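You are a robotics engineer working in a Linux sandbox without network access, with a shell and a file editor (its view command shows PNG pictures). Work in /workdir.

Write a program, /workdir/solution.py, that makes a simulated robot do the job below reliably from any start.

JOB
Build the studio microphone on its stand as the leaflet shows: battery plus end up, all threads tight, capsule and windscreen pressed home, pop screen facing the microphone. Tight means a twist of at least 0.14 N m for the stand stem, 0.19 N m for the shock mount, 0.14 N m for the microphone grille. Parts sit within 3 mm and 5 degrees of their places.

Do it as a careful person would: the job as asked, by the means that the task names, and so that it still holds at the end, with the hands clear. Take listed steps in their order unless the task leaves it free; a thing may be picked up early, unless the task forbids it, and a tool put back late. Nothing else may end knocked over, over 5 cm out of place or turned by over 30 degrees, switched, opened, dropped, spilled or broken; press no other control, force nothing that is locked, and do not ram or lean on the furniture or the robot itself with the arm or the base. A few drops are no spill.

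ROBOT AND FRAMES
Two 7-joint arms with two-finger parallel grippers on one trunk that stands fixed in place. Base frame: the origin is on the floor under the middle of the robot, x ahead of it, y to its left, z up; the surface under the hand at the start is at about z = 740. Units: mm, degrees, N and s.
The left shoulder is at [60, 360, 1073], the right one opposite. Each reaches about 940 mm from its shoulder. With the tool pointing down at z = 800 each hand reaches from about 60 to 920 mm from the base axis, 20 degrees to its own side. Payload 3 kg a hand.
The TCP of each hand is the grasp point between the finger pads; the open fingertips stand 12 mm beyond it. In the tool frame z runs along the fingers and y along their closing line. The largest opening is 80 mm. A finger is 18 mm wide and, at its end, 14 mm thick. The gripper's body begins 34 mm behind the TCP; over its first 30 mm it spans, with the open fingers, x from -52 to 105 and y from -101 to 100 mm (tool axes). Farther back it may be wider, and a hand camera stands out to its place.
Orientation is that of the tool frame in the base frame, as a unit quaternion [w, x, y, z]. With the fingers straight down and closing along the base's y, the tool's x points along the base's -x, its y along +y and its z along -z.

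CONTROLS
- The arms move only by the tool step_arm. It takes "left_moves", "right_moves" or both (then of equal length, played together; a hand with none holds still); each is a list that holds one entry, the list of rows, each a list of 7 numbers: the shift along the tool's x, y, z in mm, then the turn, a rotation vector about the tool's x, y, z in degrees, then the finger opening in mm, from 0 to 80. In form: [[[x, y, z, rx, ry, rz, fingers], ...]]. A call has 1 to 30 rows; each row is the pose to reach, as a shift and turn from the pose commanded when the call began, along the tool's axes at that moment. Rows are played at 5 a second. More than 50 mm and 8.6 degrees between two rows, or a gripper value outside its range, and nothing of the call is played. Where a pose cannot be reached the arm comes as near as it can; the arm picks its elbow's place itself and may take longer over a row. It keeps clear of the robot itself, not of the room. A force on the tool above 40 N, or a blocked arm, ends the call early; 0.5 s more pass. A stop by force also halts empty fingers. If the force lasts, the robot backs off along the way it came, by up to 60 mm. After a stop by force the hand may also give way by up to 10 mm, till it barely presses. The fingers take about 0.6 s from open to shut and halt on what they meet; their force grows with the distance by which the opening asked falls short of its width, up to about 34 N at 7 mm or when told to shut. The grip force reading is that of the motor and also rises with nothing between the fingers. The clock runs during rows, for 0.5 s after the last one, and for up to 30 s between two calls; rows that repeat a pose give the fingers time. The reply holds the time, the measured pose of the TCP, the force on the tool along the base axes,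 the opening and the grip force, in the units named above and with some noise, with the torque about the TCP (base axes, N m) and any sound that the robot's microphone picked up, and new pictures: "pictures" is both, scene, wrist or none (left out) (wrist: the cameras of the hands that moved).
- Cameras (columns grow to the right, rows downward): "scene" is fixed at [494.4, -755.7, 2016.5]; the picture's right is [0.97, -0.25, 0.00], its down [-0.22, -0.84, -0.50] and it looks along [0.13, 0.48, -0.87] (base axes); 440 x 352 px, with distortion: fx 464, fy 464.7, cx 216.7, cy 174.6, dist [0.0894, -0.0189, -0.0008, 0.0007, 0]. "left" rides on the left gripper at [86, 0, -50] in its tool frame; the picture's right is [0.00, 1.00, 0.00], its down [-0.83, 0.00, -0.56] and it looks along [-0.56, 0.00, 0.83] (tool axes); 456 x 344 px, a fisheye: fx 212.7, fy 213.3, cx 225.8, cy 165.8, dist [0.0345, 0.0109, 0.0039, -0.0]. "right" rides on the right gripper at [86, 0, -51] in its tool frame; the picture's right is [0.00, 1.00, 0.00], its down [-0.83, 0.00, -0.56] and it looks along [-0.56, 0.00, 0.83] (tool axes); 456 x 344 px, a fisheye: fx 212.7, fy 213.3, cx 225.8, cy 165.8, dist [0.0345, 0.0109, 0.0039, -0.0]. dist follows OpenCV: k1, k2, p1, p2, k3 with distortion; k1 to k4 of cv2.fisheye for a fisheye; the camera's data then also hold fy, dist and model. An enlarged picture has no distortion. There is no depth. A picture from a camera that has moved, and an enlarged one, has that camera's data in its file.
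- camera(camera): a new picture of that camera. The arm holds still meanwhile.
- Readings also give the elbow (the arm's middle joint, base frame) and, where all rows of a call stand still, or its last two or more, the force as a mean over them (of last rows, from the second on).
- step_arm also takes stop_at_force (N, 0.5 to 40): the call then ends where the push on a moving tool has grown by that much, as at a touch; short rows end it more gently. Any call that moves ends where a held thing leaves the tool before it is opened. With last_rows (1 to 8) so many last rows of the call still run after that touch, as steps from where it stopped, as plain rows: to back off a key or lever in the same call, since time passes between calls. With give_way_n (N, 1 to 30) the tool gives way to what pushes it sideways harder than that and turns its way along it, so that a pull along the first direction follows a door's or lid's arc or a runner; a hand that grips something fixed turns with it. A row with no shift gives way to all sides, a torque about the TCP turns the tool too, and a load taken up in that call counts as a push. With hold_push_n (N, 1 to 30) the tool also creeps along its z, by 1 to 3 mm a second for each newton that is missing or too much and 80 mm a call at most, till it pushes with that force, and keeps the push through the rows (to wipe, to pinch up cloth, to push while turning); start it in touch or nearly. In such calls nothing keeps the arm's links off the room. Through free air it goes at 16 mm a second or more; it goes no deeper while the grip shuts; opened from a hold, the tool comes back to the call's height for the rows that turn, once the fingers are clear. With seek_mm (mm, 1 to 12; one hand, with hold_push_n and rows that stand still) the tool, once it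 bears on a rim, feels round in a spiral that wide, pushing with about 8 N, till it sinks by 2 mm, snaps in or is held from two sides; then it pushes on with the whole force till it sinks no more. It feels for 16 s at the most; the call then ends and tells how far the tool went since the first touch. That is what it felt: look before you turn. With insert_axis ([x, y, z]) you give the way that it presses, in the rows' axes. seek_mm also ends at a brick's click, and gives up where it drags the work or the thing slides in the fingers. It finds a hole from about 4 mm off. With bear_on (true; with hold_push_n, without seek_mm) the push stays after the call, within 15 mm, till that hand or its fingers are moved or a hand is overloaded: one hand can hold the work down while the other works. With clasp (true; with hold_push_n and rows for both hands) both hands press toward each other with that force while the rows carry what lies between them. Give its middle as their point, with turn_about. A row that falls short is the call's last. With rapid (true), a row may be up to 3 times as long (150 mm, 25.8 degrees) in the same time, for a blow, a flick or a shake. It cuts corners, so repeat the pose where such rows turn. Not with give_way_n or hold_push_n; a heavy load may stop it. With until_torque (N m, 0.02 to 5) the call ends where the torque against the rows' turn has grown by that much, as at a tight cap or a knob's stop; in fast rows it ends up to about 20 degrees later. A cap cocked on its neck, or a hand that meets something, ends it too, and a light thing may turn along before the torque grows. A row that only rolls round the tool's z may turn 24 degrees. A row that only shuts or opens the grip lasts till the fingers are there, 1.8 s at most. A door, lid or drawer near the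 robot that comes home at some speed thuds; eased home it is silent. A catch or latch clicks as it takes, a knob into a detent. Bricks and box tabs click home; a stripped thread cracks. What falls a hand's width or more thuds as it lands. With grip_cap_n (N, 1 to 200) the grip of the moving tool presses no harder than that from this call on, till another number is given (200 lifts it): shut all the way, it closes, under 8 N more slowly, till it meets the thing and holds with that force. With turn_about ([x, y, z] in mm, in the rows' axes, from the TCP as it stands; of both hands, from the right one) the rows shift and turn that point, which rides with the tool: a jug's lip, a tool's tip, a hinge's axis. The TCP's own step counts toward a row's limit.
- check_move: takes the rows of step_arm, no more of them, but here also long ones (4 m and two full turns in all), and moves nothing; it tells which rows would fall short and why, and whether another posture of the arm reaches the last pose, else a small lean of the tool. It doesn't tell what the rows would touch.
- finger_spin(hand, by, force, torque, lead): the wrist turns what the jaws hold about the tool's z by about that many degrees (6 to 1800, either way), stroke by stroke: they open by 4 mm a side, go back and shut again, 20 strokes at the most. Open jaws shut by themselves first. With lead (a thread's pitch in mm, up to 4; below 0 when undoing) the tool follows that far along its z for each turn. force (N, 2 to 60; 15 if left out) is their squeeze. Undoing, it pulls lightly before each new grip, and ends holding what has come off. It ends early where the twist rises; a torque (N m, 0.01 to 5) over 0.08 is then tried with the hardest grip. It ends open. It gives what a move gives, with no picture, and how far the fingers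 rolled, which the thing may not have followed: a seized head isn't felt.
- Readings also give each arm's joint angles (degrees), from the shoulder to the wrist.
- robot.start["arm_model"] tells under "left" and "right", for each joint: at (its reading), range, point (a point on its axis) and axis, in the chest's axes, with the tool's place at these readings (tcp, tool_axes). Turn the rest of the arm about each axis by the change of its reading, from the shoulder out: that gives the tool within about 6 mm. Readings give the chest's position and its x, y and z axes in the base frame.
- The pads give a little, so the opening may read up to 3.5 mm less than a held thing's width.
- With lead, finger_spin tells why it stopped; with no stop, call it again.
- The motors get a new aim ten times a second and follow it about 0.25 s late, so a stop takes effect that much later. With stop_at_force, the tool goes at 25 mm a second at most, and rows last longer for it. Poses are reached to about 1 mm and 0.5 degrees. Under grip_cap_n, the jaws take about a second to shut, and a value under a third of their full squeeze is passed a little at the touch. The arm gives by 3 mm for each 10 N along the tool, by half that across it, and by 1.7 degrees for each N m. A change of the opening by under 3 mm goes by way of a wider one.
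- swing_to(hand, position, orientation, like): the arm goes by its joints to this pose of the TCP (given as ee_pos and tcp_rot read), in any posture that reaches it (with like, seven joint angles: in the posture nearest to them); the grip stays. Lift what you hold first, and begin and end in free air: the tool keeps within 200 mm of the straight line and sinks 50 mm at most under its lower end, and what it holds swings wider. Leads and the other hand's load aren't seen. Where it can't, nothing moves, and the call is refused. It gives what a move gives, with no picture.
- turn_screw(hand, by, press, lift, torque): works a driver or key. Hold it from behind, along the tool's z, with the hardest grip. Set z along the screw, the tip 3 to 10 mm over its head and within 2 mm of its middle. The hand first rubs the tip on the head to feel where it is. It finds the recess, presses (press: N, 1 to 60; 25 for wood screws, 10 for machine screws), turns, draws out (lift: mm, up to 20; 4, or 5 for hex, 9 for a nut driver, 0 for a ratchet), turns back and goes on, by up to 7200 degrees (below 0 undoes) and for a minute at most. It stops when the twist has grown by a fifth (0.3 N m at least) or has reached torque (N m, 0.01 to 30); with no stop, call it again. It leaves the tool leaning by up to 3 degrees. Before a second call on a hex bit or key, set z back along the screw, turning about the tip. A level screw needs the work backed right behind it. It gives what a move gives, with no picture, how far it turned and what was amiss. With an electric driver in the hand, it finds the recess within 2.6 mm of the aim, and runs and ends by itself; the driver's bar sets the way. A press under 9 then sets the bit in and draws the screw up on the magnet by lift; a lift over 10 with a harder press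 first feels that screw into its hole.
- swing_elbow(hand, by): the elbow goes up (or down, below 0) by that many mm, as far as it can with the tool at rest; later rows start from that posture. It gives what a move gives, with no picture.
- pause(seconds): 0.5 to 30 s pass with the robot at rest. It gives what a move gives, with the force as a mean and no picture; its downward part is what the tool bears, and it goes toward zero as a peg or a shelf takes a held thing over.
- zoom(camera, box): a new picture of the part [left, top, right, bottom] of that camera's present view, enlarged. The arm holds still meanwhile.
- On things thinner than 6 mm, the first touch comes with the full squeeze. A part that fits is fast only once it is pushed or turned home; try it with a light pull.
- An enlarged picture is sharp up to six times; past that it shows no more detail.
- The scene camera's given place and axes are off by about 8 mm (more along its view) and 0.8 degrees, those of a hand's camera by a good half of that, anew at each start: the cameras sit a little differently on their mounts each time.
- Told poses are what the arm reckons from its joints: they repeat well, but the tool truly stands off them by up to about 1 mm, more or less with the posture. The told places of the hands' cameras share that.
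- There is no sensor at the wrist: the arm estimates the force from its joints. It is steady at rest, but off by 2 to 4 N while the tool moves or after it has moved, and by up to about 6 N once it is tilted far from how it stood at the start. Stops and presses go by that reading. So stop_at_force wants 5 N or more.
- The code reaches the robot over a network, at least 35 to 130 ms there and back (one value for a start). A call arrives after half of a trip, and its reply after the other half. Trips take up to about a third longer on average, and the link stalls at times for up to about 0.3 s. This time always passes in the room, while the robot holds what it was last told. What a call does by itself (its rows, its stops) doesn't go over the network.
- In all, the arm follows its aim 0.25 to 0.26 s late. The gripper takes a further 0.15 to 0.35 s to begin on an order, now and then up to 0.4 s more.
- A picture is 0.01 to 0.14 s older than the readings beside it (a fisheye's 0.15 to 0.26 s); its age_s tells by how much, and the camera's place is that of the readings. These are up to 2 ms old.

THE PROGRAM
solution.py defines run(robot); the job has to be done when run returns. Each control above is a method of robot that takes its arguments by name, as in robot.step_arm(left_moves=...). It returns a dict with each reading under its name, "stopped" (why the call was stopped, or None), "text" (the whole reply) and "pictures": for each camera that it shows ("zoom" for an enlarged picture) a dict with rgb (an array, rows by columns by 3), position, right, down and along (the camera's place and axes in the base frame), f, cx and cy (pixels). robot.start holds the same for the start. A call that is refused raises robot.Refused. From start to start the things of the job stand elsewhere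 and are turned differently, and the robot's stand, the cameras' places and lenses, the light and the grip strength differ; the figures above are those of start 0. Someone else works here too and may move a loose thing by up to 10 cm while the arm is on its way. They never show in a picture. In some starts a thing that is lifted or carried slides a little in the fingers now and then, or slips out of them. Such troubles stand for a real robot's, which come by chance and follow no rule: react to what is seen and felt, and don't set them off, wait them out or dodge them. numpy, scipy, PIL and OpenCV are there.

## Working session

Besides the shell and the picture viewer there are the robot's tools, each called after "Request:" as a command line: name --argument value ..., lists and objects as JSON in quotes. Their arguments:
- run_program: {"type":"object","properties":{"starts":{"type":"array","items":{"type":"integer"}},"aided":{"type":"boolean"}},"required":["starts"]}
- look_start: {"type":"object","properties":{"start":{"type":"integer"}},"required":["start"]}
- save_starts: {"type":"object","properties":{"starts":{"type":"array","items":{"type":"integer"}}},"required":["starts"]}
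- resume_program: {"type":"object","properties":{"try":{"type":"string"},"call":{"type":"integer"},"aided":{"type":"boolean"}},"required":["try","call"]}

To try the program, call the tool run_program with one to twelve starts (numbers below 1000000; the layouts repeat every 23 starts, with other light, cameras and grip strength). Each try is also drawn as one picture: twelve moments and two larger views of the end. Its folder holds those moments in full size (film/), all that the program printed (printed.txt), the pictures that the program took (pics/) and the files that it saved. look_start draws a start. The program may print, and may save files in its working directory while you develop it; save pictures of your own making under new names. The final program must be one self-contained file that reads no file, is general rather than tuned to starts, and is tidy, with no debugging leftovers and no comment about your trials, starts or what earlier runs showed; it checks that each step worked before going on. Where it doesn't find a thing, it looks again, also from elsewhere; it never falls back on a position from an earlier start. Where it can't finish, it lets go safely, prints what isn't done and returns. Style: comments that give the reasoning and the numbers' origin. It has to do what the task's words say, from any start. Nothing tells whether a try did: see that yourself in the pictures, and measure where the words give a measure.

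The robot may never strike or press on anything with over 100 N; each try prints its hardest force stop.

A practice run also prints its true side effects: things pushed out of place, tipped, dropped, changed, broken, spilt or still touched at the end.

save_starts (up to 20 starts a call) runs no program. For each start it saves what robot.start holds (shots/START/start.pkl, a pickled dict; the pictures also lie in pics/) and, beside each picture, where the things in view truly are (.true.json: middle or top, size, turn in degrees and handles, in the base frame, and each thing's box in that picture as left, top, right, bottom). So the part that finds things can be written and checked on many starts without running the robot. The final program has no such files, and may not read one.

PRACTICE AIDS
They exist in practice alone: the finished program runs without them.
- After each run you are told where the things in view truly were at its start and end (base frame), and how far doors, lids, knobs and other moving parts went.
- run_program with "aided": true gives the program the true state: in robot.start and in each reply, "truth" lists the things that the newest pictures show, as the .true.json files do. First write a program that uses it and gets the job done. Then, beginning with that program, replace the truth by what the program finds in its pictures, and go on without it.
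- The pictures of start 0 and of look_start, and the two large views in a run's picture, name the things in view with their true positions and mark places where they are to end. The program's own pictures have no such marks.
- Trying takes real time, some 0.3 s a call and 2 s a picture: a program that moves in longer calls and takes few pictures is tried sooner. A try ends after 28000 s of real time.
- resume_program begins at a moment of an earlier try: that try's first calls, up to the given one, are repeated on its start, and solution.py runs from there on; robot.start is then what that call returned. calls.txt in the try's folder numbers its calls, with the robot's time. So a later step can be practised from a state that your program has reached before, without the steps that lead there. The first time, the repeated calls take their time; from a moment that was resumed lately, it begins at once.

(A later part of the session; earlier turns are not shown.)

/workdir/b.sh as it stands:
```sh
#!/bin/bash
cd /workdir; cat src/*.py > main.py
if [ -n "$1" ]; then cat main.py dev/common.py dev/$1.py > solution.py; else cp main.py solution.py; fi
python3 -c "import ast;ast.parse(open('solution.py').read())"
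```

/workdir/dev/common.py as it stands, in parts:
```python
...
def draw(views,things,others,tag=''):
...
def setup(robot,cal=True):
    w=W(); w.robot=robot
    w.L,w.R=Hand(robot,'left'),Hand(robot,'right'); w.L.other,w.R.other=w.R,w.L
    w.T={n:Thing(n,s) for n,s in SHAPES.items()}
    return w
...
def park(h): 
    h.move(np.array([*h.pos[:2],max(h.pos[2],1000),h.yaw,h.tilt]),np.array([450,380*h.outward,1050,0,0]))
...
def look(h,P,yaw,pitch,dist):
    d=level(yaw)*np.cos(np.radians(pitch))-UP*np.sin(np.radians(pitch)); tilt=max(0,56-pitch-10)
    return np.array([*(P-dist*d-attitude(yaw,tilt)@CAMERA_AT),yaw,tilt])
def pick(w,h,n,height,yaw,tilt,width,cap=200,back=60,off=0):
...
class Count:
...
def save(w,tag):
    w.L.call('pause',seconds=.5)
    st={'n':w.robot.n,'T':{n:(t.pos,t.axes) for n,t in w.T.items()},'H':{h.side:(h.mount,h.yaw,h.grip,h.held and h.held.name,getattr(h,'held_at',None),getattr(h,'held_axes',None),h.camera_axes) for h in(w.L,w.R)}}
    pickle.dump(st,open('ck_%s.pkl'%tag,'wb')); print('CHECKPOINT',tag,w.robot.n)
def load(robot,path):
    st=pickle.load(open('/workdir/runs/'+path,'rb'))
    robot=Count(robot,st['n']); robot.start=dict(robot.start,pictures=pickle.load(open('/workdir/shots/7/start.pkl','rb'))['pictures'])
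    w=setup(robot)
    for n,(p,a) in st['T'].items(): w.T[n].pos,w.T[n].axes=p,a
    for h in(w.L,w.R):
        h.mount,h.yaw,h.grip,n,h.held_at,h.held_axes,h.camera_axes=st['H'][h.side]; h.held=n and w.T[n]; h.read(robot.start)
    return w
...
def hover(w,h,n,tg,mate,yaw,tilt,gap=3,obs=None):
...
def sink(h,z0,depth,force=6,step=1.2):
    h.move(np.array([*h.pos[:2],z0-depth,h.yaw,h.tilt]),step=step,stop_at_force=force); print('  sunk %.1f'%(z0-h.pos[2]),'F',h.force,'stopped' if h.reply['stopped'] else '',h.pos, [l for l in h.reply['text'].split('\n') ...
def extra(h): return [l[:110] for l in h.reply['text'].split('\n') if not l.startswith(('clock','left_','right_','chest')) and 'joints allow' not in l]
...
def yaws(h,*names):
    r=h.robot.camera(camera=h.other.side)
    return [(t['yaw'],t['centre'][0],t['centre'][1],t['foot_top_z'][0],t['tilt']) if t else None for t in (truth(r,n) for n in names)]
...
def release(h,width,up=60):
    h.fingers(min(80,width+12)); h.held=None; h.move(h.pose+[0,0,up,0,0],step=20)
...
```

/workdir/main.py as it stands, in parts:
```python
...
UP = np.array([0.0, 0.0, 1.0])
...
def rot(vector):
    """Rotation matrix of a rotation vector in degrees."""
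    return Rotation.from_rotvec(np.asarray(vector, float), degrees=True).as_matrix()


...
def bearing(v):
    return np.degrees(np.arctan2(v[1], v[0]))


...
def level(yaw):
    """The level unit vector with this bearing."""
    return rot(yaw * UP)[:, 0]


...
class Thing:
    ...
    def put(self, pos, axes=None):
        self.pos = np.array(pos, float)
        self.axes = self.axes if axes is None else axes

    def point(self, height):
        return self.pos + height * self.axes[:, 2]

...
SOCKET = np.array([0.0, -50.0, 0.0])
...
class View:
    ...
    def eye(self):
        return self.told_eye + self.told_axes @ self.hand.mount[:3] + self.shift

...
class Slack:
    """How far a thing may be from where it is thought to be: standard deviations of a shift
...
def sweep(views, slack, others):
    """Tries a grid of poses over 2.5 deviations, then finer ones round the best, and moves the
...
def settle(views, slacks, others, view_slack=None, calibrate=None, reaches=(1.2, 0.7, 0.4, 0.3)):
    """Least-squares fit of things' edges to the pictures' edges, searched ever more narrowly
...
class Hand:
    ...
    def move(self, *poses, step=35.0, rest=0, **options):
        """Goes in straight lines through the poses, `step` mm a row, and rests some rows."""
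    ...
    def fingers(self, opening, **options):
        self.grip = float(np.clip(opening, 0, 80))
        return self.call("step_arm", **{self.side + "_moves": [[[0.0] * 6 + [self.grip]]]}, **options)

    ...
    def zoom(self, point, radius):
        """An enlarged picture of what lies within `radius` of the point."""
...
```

```bash
cd /workdir && grep -v -E '^(at|lifted|hover) ' $(ls -d runs/* | tail -1)/printed.txt | sed -n 11,28p | cut -c1-240; grep -E 'stopped|heard|short' $(ls -d runs/* | tail -1)/log.txt | cut -c1-250
```

```text
[(-131.0, 740.0, 100.0, 928.0, 0), (60.0, 739.0, 100.0, 915.0, 0)]
[(-131.0, 739.0, 100.0, 928.0, 0)]
pre r t 570.6 p [717.6, 22.6, 896.4] yt 75.1 90.0 F [2.1, -4.0, -1.7] Tz 0.44 w 49.9 gf 0.0 J [-2, 52, 26, 93, 104, 57, -152] 
[np.float64(0.708100814819336)] [738.77445095  99.32943476 817.46261288]
holds r t 575.0 p [738.0, 96.4, 897.2] yt 75.2 90.0 F [0.9, -4.3, -2.7] Tz -0.03 w 29.1 gf 38.9 J [7, 59, 27, 79, 104, 50, -148] 
 l t 578.4 p [739.0, 100.1, 969.5] yt -0.2 -0.0 F [-2.3, 0.1, 1.8] Tz 0.05 w 53.8 gf 0.1 J [20, 38, 1, 78, -1, 64, 21] 
CHECKPOINT grille_on 290
  stroke 0 120 0.01 -0.07 [-1.8 -1.6  0.4] 41.3 [(109.0, 739.0, 101.0, 927.0, 1), (-111.0, 739.0, 101.0, 817.0, 1)] []
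  stroke 1 120 -0.05 0.06 [-2.  -0.7 -0.3] 41.0  []
  stroke 2 120 -0.04 0.09 [-2.   0.  -0.7] 41.6  []
  stroke 3 120 0.01 0.16 [-2.8 -0.8  1.5] 41.3 [(108.0, 739.0, 101.0, 926.0, 0), (-112.0, 739.0, 100.0, 817.0, 0)] []
  stroke 4 120 -0.06 -0.04 [-2.1 -0.8  1.5] 41.0  []
  stroke 5 120 0.07 -0.01 [-3.1 -0.2  1.6] 41.6  []
  stroke 6 120 0.02 -0.04 [-3.5 -1.4 -0.2] 41.3 [(107.0, 739.0, 101.0, 925.0, 1), (-112.0, 739.0, 101.0, 817.0, 1)] []
  stroke 7 120 -0.16 -0.01 [-3.7  0.5  0.3] 41.0  []
  stroke 8 119 -0.05 0.12 [-1.   1.5 -0.1] 41.0  []
  stroke 9 20 -0.03 -0.04 [-1.7  1.1 -1. ] 41.0 [(-135.0, 739.0, 100.0, 925.0, 0), (-115.0, 739.0, 100.0, 817.0, 0)] ['stopped in row 3 (left hand): the torque grew by the amount asked; the commanded pose is now the measured one']
CHECKPOINT grille_seated 335
280 step_arm l 561.9 [739.8, 99.2, 968.4] F [-1.4, -0.1, 1.8] w 40.6 [20, 38, 1, 79, -1, 63, 21] e1272 stopped in row 20 (left hand): the force on the tool changed by as much as was asked; the commanded pose now lies on the row's line, as far along a
333 step_arm l 654.2 [739.2, 100.1, 965.2] F [-1.7, 1.1, -1.0] w 41.0 [20, 38, 1, 79, 0, 63, 31] e1271 stopped in row 3 (left hand): the torque grew by the amount asked; the commanded pose is now the measured one
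```

```bash
cd /workdir
cat > dev/e15.py <<'EOF'
def run(robot):
    w=load(robot,'024_start7/ck_grille_done.pkl'); L,R,T=w.L,w.R,w.T
    print(L.pos,R.pos,yaws(L,'grille','ring'))
    T['grille'].put([739,100,924.7],np.eye(3))
    pick(w,L,'windscreen',38,0,0,57,cap=15)
    L.move(np.array([*L.pos[:2],1040,L.yaw,L.tilt]))
    z0=hover(w,L,'windscreen',T['grille'],np.array([0,0,50]),0,0)
    sink(L,z0,55,force=8,step=2); print(yaws(L,'windscreen'))
    for i in range(12):
        L.move(L.pose-[0,0,2,0,0],step=1,rest=2); print('  %.1f'%(z0-L.pos[2]),L.force,L.width,extra(L),yaws(L,'windscreen'))
        if L.force[2]>22: break
    release(L,60,70); print(yaws(L,'windscreen')); T['windscreen'].put([739,100,935],np.eye(3)); park(L)
    save(w,'wind_done')
    T['base'].put([738,75,740],rot(-2*UP))
    pick(w,R,'post',120,7,25,10,back=40)
    R.move(np.array([*R.pos[:2],950,R.yaw,R.tilt]),np.array([737,-60,950,88,25]))
    z0=hover(w,R,'post',T['base'],SOCKET+[0,0,40],88,25)
    sink(R,z0,35,force=8,step=2); print(yaws(R,'post'))
    for i in range(8):
        R.move(R.pose-[0,0,2,0,0],step=1,rest=2); print('  %.1f'%(z0-R.pos[2]),R.force,extra(R),yaws(R,'post'))
        if R.force[2]>22: break
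    R.fingers(24); R.held=None; R.move(R.pose+[0,-20,45,0,0],step=15); print(yaws(R,'post')); T['post'].put([736.5,25,756],rot(-2*UP))
    R.move(R.pose+[0,-80,60,0,0]); save(w,'post_done')
EOF
./b.sh e15
```

```text
(no output)
```

Request:
resume_program --try "024_start7" --call 380 --aided true

```text
start 7: the program ran to its end; ended at 791 s after 67 calls; force stops 0; side effects: none; picture: runs/025_start7/film.png
truly, at the start (base frame, mm): microphone body middle [711.0, -72.0, 797.0], turned -142.0 degrees; name cube middle [749.0, 411.0, 755.0], turned 29.0 degrees; green battery middle [582.0, -15.0, 765.0], turned 17.0 degrees; orange channel ring middle [565.0, 379.0, 744.0], turned 20.0 degrees; square post middle [744.0, -215.0, 819.0], turned -83.0 degrees; pop screen middle [722.0, -276.0, 824.0], turned -83.0 degrees; stand stem middle [569.0, 144.0, 765.0], turned -116.0 degrees; shock mount middle [593.0, 79.0, 765.0], turned -177.0 degrees; microphone capsule middle [875.0, -3.0, 756.0], turned 52.0 degrees; microphone grille middle [725.0, 269.0, 765.0], turned -131.0 degrees; red windscreen middle [596.0, 264.0, 767.0], turned -70.0 degrees; microphone parts stand middle [706.0, -214.0, 764.0], turned -83.0 degrees; clear tube middle [780.0, -425.0, 815.0], turned -90.0 degrees; brass collar middle [680.0, -465.0, 749.0], turned -90.0 degrees; microphone stand base middle [740.0, 75.0, 760.0], turned -90.0 degrees; striped drum middle [785.0, -515.0, 799.0], turned -90.0 degrees
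truly, at the end (base frame, mm): microphone body middle [739.0, 101.0, 875.0], turned -124.0 degrees; name cube middle [739.0, 100.0, 865.0], turned 1.0 degrees; green battery middle [582.0, -15.0, 765.0], turned 17.0 degrees; orange channel ring middle [739.0, 100.0, 920.0], turned 46.0 degrees; square post middle [737.0, 25.0, 826.0], turned -2.0 degrees; pop screen middle [722.0, -276.0, 824.0], turned -83.0 degrees; stand stem middle [739.0, 100.0, 786.0], turned -78.0 degrees; shock mount middle [739.0, 100.0, 825.0], turned -142.0 degrees; microphone grille middle [739.0, 101.0, 950.0], turned -145.0 degrees; red windscreen middle [739.0, 101.0, 965.0], turned -70.0 degrees; microphone parts stand middle [706.0, -214.0, 764.0], turned -83.0 degrees; microphone stand base middle [738.0, 75.0, 760.0], turned -92.0 degrees; clear tube middle [780.0, -425.0, 815.0], turned -90.0 degrees; microphone leaflet middle [1085.0, 166.0, 873.0], turned -89.0 degrees; brass collar middle [680.0, -465.0, 749.0], turned -90.0 degrees
 714.6 p [595.7, 263.0, 778.4] yt 0.2 0.1 F [-1.7, 1.4, 1.4] Tz -0.06 w 56.6 gf 14.2 J [9, 30, 1, 127, -1, 23, 11] 
lifted l t 716.3 p [595.9, 263.2, 837.8] yt 0.2 0.0 F [-1.3, 1.5, -0.8] Tz -0.01 w 56.6 gf 14.6 J [10, 22, 1, 128, -1, 30, 11] 
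hover l t 721.7 p [739.1, 100.0, 1016.2] yt -0.3 0.1 F [-1.8, 1.7, 0.5] Tz 0.03 w 56.6 gf 15.0 J [17, 36, 5, 75, -3, 69, 22] 
 1 held [-0.37  0.03  0.34  0.03 -1.13] target [-0.26  0.33 -0.12] off [ 1.03 -0.06  3.75] [0.72 0.81] [ 0. -0.  0.]
  exact [ 0.23 -0.26 -0.05  0.    0.  ]
  sunk 36.1 F [0.6 0.2 1.5] stopped [739.   99.8 976.4] []
[(-70.0, 739.0, 100.0, 938.0, 0)]
  36.1 [-0.5  1.7  3.9] 56.6 [] [(-70.0, 739.0, 100.0, 938.0, 0)]
  36.2 [-0.2  2.4  6.3] 56.6 [] [(-70.0, 739.0, 100.0, 938.0, 0)]
  36.3 [-3.4  1.  11. ] 56.6 [] [(-70.0, 739.0, 100.0, 938.0, 0)]
  36.4 [-0.8 -0.5 14.2] 56.6 [] [(-70.0, 739.0, 100.0, 938.0, 0)]
  36.7 [-1.4  1.7 15.2] 56.6 [] [(-70.0, 739.0, 100.0, 938.0, 0)]
  36.8 [-2.   1.8 18.3] 56.6 [] [(-70.0, 740.0, 100.0, 938.0, 0)]
  37.1 [-2.2  1.2 19.4] 56.6 [] [(-70.0, 740.0, 100.0, 938.0, 0)]
  37.2 [-2.4  1.1 23.4] 56.6 [] [(-70.0, 740.0, 100.0, 938.0, 0)]
[(-70.0, 739.0, 101.0, 938.0, 0)]
CHECKPOINT wind_done 415
post seen [ 743.92 -214.58  748.66] [-0.08  0.42 -0.34] [0.72]
at r t 757.6 p [744.0, -214.6, 868.1] yt 7.1 24.9 F [-3.5, -2.0, -3.1] Tz 0.14 w 26.2 gf 0.0 J [9, 34, 2, 111, -14, 10, 16] 
shut r t 758.9 p [744.0, -214.7, 868.1] yt 7.1 24.9 F [-3.0, -3.6, -1.5] Tz 0.16 w 9.3 gf 39.7 J [9, 34, 2, 111, -14, 10, 16] 
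lifted r t 760.5 p [743.6, -214.4, 928.1] yt 7.2 24.8 F [-0.2, -0.8, -2.7] Tz 0.05 w 9.3 gf 38.8 J [7, 28, 4, 111, -12, 17, 14] 
hover r t 766.3 p [736.9, 25.2, 902.5] yt 88.1 25.1 F [1.2, -2.6, -1.7] Tz 0.22 w 9.3 gf 38.7 J [-1, 54, 38, 78, -10, 45, -61] 
 1 held [ 0.3  -0.41  0.17 -0.21 -0.5 ] target [ 1.39  0.58 -0.53] off [-0.09  1.27  3.76] [0.8  0.77] [-0. -0.  0.]
  exact [-0.09 -0.43 -0.14  0.    0.  ]
  sunk 23.9 F [ 0.7 -3.1  1.2] stopped [736.9  23.9 874.8] []
[(-2.0, 737.0, 25.0, 756.0, 0)]
  24.0 [-0.3 -2.1  4.9] [] [(-2.0, 737.0, 25.0, 756.0, 0)]
  24.0 [-1.4 -0.2  7.1] [] [(-2.0, 737.0, 25.0, 756.0, 0)]
  24.2 [-1.  -3.5 10. ] [] [(-2.0, 737.0, 25.0, 756.0, 0)]
  24.3 [-1.4 -2.4 12.4] [] [(-2.0, 737.0, 25.0, 756.0, 0)]
  24.3 [-1.5 -2.5 16.6] [] [(-2.0, 738.0, 25.0, 756.0, 1)]
  24.2 [-1.4 -2.8 18.9] [] [(-2.0, 738.0, 25.0, 756.0, 0)]
  24.2 [-3.5 -4.  22.2] [] [(-2.0, 738.0, 25.0, 756.0, 1)]
[(-2.0, 737.0, 25.0, 756.0, 0)]
CHECKPOINT post_done 447
```

```bash
cd /workdir && grep -v -E '^(at|lifted|hover) ' $(ls -d runs/* | tail -1)/printed.txt | head -n 12 | cut -c1-240; grep -E 'stopped|heard|short' $(ls -d runs/* | tail -1)/log.txt | cut -c1-250
```

```text
[ 739.3   99.6 1035.2] [ 450.  -380.  1050.3] [(-145.0, 739.0, 101.0, 925.0, 0), (46.0, 739.0, 101.0, 915.0, 0)]
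windscreen seen [595.97 263.08 740.18] [-0.03 -0.92  0.18] [0.78]
shut l t 714.6 p [595.7, 263.0, 778.4] yt 0.2 0.1 F [-1.7, 1.4, 1.4] Tz -0.06 w 56.6 gf 14.2 J [9, 30, 1, 127, -1, 23, 11] 
 1 held [-0.37  0.03  0.34  0.03 -1.13] target [-0.26  0.33 -0.12] off [ 1.03 -0.06  3.75] [0.72 0.81] [ 0. -0.  0.]
  exact [ 0.23 -0.26 -0.05  0.    0.  ]
  sunk 36.1 F [0.6 0.2 1.5] stopped [739.   99.8 976.4] []
[(-70.0, 739.0, 100.0, 938.0, 0)]
  36.1 [-0.5  1.7  3.9] 56.6 [] [(-70.0, 739.0, 100.0, 938.0, 0)]
  36.2 [-0.2  2.4  6.3] 56.6 [] [(-70.0, 739.0, 100.0, 938.0, 0)]
  36.3 [-3.4  1.  11. ] 56.6 [] [(-70.0, 739.0, 100.0, 938.0, 0)]
  36.4 [-0.8 -0.5 14.2] 56.6 [] [(-70.0, 739.0, 100.0, 938.0, 0)]
  36.7 [-1.4  1.7 15.2] 56.6 [] [(-70.0, 739.0, 100.0, 938.0, 0)]
393 step_arm l 728.6 [739.0, 99.8, 976.4] F [0.6, 0.2, 1.5] w 56.6 [17, 37, 5, 78, -3, 64, 22] e1275 heard: snap stopped in row 23 (left hand): the force on the tool changed by as much as was asked; the commanded pose now lies on the row's line, as f
427 step_arm r 772.0 [736.9, 23.9, 874.8] F [0.7, -3.1, 1.2] w 9.3 [-1, 57, 37, 78, -11, 42, -61] e1192 stopped in row 17 (right hand): the force on the tool changed by as much as was asked; the commanded pose now lies on the row's line, as far along
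```

```bash
cd /workdir
cat > dev/e16.py <<'EOF'
def run(robot):
    w=load(robot,'025_start7/ck_post_done.pkl'); L,R,T=w.L,w.R,w.T
    T['windscreen'].put([739,100.5,938.3],np.eye(3)); p=T['pop screen']; O=list(T.values())
    vs=[]
    R.move(np.array([650,-150,1030,60,0]))
    for yaw in(60,-50):
        g=look(R,p.point(55),yaw,35,230); R.move(np.array([*g[:2],1030,*g[3:]]),g,rest=2); vs.append(R.zoom(p.point(55),65)); R.move(np.array([*g[:2],1030,*g[3:]]))
    draw(vs,[],O)
    pick(w,R,'pop screen',101,7,0,8)
    R.move(np.array([*R.pos[:2],1030,R.yaw,R.tilt]))
    z0=hover(w,R,'pop screen',T['post'],np.array([0,0,139.5]),-2,0)
    sink(R,z0,35,force=8,step=2); print(yaws(R,'pop screen'))
    for i in range(8):
        R.move(R.pose-[0,0,2,0,0],step=1,rest=2); print('  %.1f'%(z0-R.pos[2]),R.force,extra(R),yaws(R,'pop screen'))
        if R.force[2]>15: break
    R.fingers(20); R.held=None; R.move(R.pose+[0,0,45,0,0],step=15); print(yaws(R,'pop screen'))
    park(R); vs=[]
    R.move(look(R,np.array([739,60,880]),20,30,330),rest=2); vs.append(R.zoom(np.array([739,60,880]),140)); draw(vs,[],O)
    park(R)
EOF
./b.sh e16
```

```text
(no output)
```

Request:
resume_program --try "025_start7" --call 447 --aided true

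```text
start 7: the program ran to its end; ended at 848 s after 37 calls; force stops 0; side effects: none; picture: runs/026_start7/film.png
truly, at the start (base frame, mm): microphone body middle [711.0, -72.0, 797.0], turned -142.0 degrees; name cube middle [749.0, 411.0, 755.0], turned 29.0 degrees; green battery middle [582.0, -15.0, 765.0], turned 17.0 degrees; orange channel ring middle [565.0, 379.0, 744.0], turned 20.0 degrees; square post middle [744.0, -215.0, 819.0], turned -83.0 degrees; pop screen middle [722.0, -276.0, 824.0], turned -83.0 degrees; stand stem middle [569.0, 144.0, 765.0], turned -116.0 degrees; shock mount middle [593.0, 79.0, 765.0], turned -177.0 degrees; microphone capsule middle [875.0, -3.0, 756.0], turned 52.0 degrees; microphone grille middle [725.0, 269.0, 765.0], turned -131.0 degrees; red windscreen middle [596.0, 264.0, 767.0], turned -70.0 degrees; microphone parts stand middle [706.0, -214.0, 764.0], turned -83.0 degrees; clear tube middle [780.0, -425.0, 815.0], turned -90.0 degrees; brass collar middle [680.0, -465.0, 749.0], turned -90.0 degrees; microphone stand base middle [740.0, 75.0, 760.0], turned -90.0 degrees; striped drum middle [785.0, -515.0, 799.0], turned -90.0 degrees
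truly, at the end (base frame, mm): microphone body middle [739.0, 101.0, 875.0], turned -124.0 degrees; name cube middle [739.0, 100.0, 865.0], turned 1.0 degrees; green battery middle [582.0, -15.0, 765.0], turned 17.0 degrees; orange channel ring middle [739.0, 100.0, 920.0], turned 46.0 degrees; square post middle [737.0, 26.0, 826.0], turned -3.0 degrees; pop screen middle [737.0, 26.0, 931.0], turned -93.0 degrees; stand stem middle [739.0, 100.0, 786.0], turned -78.0 degrees; shock mount middle [739.0, 100.0, 825.0], turned -142.0 degrees; microphone grille middle [739.0, 101.0, 950.0], turned -145.0 degrees; red windscreen middle [739.0, 101.0, 965.0], turned -70.0 degrees; brass collar middle [680.0, -465.0, 749.0], turned -90.0 degrees; clear tube middle [780.0, -425.0, 815.0], turned -90.0 degrees; top bush middle [680.0, -565.0, 748.0], turned -90.0 degrees; microphone parts stand middle [706.0, -214.0, 764.0], turned -83.0 degrees; striped drum middle [785.0, -515.0, 799.0], turned -90.0 degrees
pop screen seen [ 722.51 -275.49  771.02] [0.51 0.51 0.02] [0.73]
at r t 810.8 p [722.7, -275.9, 872.0] yt 7.1 -0.1 F [-0.9, -1.3, 0.2] Tz 0.03 w 24.3 gf 0.0 J [-15, 38, 25, 99, -20, 48, 12] 
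shut r t 812.1 p [722.6, -275.7, 872.0] yt 7.1 -0.1 F [-0.5, -1.1, -0.3] Tz 0.01 w 7.4 gf 39.2 J [-15, 38, 25, 99, -20, 48, 12] 
lifted r t 813.7 p [722.1, -275.6, 931.9] yt 7.1 -0.1 F [-0.5, -1.3, 0.4] Tz 0.08 w 7.4 gf 39.0 J [-16, 32, 27, 98, -17, 54, 11] 
hover r t 819.0 p [736.3, 25.4, 1000.0] yt -1.7 -0.1 F [0.6, -1.9, -1.8] Tz 0.04 w 7.0 gf 39.2 J [17, 54, 26, 50, -21, 80, 39] 
 1 held [-0.29  1.2  -0.68  0.28 -0.08] target [ 0.11  0.74 -0.  ] off [-0.54  0.35  2.84] [0.55 0.69] [-0. -0.  0.]
  exact [-0.14 -0.65  0.24 -0.   -0.01]
  sunk 13.0 F [-1.1 -1.7  0.3] stopped [736.8  24.5 984.1] []
[(-92.0, 737.0, 25.0, 877.0, 2)]
  13.2 [ 0.  -1.7  3.8] [] [(-92.0, 736.0, 25.0, 876.0, 3)]
  13.3 [ 0.7 -0.2  6.1] [] [(-92.0, 737.0, 26.0, 876.0, 3)]
  13.3 [-0.3 -1.3  9.3] [] [(-92.0, 737.0, 26.0, 876.0, 3)]
  13.3 [ 0.3 -1.1 11.9] [] [(-92.0, 737.0, 26.0, 876.0, 3)]
  13.4 [-1.3 -1.1 16.2] [] [(-92.0, 737.0, 26.0, 876.0, 2)]
[(-93.0, 737.0, 26.0, 878.0, 0)]
```

```bash
cd /workdir && D=$(ls -d runs/* | tail -1); grep -E 'stopped|heard|short' $D/log.txt | cut -c1-250; python3 - <<EOF
import cv2,numpy as np,glob
ims=[cv2.imread(f) for f in sorted(glob.glob('$D/fit_*.jpg'))]
print([i.shape for i in ims])
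a=np.hstack(ims); h=a.shape[1]//456
t=[a[:,456*i:456*i+456] for i in range(h)]
while len(t)%3: t.append(t[0]*0)
cv2.imwrite('tmp/a.png',np.vstack([np.hstack(t[i:i+3]) for i in range(0,len(t),3)]))
EOF
```

```text
466 step_arm r 823.7 [736.8, 24.5, 984.1] F [-1.1, -1.7, 0.3] w 7.0 [16, 54, 26, 52, -21, 78, 39] e1199 stopped in row 13 (right hand): the force on the tool changed by as much as was asked; the commanded pose now lies on the row's line, as far along
[(456, 912, 3), (456, 456, 3), (456, 456, 3), (456, 456, 3)]
```

View /workdir/tmp/a.png

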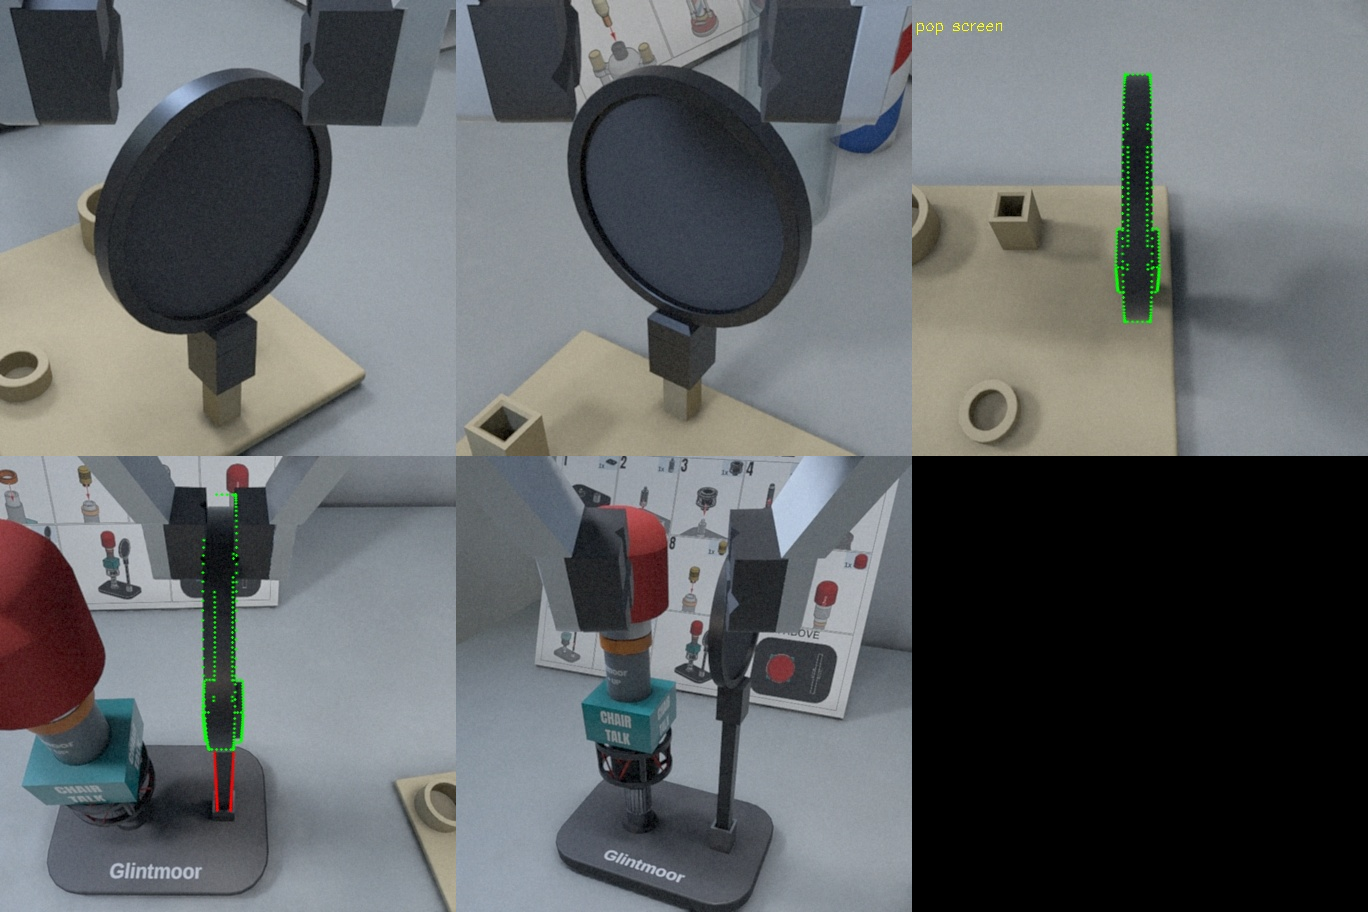

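```bash
cd /workdir
python3 - <<'EOF'
import pickle,numpy as np
P=[]
for s in range(40):
    d=pickle.load(open(f'/workdir/shots/{s}/start.pkl','rb')); P.append(d['left_ee_pos']+d['right_ee_pos'])
P=np.array(P); print(P.min(0),P.max(0))
EOF
cat > dev/e17.py <<'EOF'
def run(robot):
    robot=Count(robot); w=setup(robot); L,R,T=w.L,w.R,w.T
    tr={}
    def note(h):
        for t in h.robot.camera(camera=h.side).get('truth') or []: tr[t['name']]=t
    for t in robot.start['truth']: tr[t['name']]=t
    def far(h): h.move(np.array([*h.pos[:2],max(h.pos[2],1050),h.yaw,h.tilt]),np.array([400,540*h.outward,1080,0,0]))
    far(L); far(R); views=[]
    for h,ys in((L,(540,360,180,0)),(R,(-360,-180,0))):
        for y in ys:
            h.move(np.array([560,y,1100,0,0]),rest=2); views.append(h.zoom(np.array([700,y,740.]),250))
        note(h); b=tr['microphone stand base']; T['base'].put([*b['centre'][:2],740],np.eye(3))
        b=T['base']; p0=b.pos.copy(); d=(p0-h.shoulder)*[1,1,0]; az=bearing(d); D=np.linalg.norm(d); vs=[]; pos=[]
        for back_,yaw,tilt in ((130,0,25),(60,0,0),(60,-80,0),(60,-160,0)):
            p=h.shoulder+level(az)*min(D-back_,780); h.move(np.array([*p[:2],935,az+yaw*h.outward,tilt]),rest=2)
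            v=h.zoom(b.point(15),100); b.put(p0); s=Slack(b,(5,5,3)); sweep([v],s,[]); settle([v],[s],[]); vs.append(v); pos.append(b.pos)
        b.put([*np.mean(pos,0)[:2],740])
        for v,p in zip(vs,pos): v.shift=b.pos-p
        sup=settle(vs,[Slack(b,(3,3,0),(0,0,1))],[],[.3]*len(vs),h,reaches=(1.2,1.2,.7,.4,.3))
        open('cal.txt','a').write(str((h.side,h.mount.round(2),b.pos.round(2),round(b.yaw,2),np.round(sup,2)))+'\n')
        views+=vs; far(h)
    pickle.dump({'views':[(v.hand.side,dict(rgb=v.rgb,f=v.f,cx=v.centre[0],cy=v.centre[1],position=v.told_eye,right=v.told_axes[:,0],down=v.told_axes[:,1],along=v.told_axes[:,2]),[(g.pos,g.axes) for g in v.grippers]) for v in views],'mount':{'left':L.mount,'right':R.mount},'truth':tr},open('survey.pkl','wb'))
EOF
./b.sh e17
```

```text
[ 382.5  120.2  982.6  328.8 -682.5  980.7] [ 668.4  628.7 1082.5  656.6 -157.2 1084.2]
```

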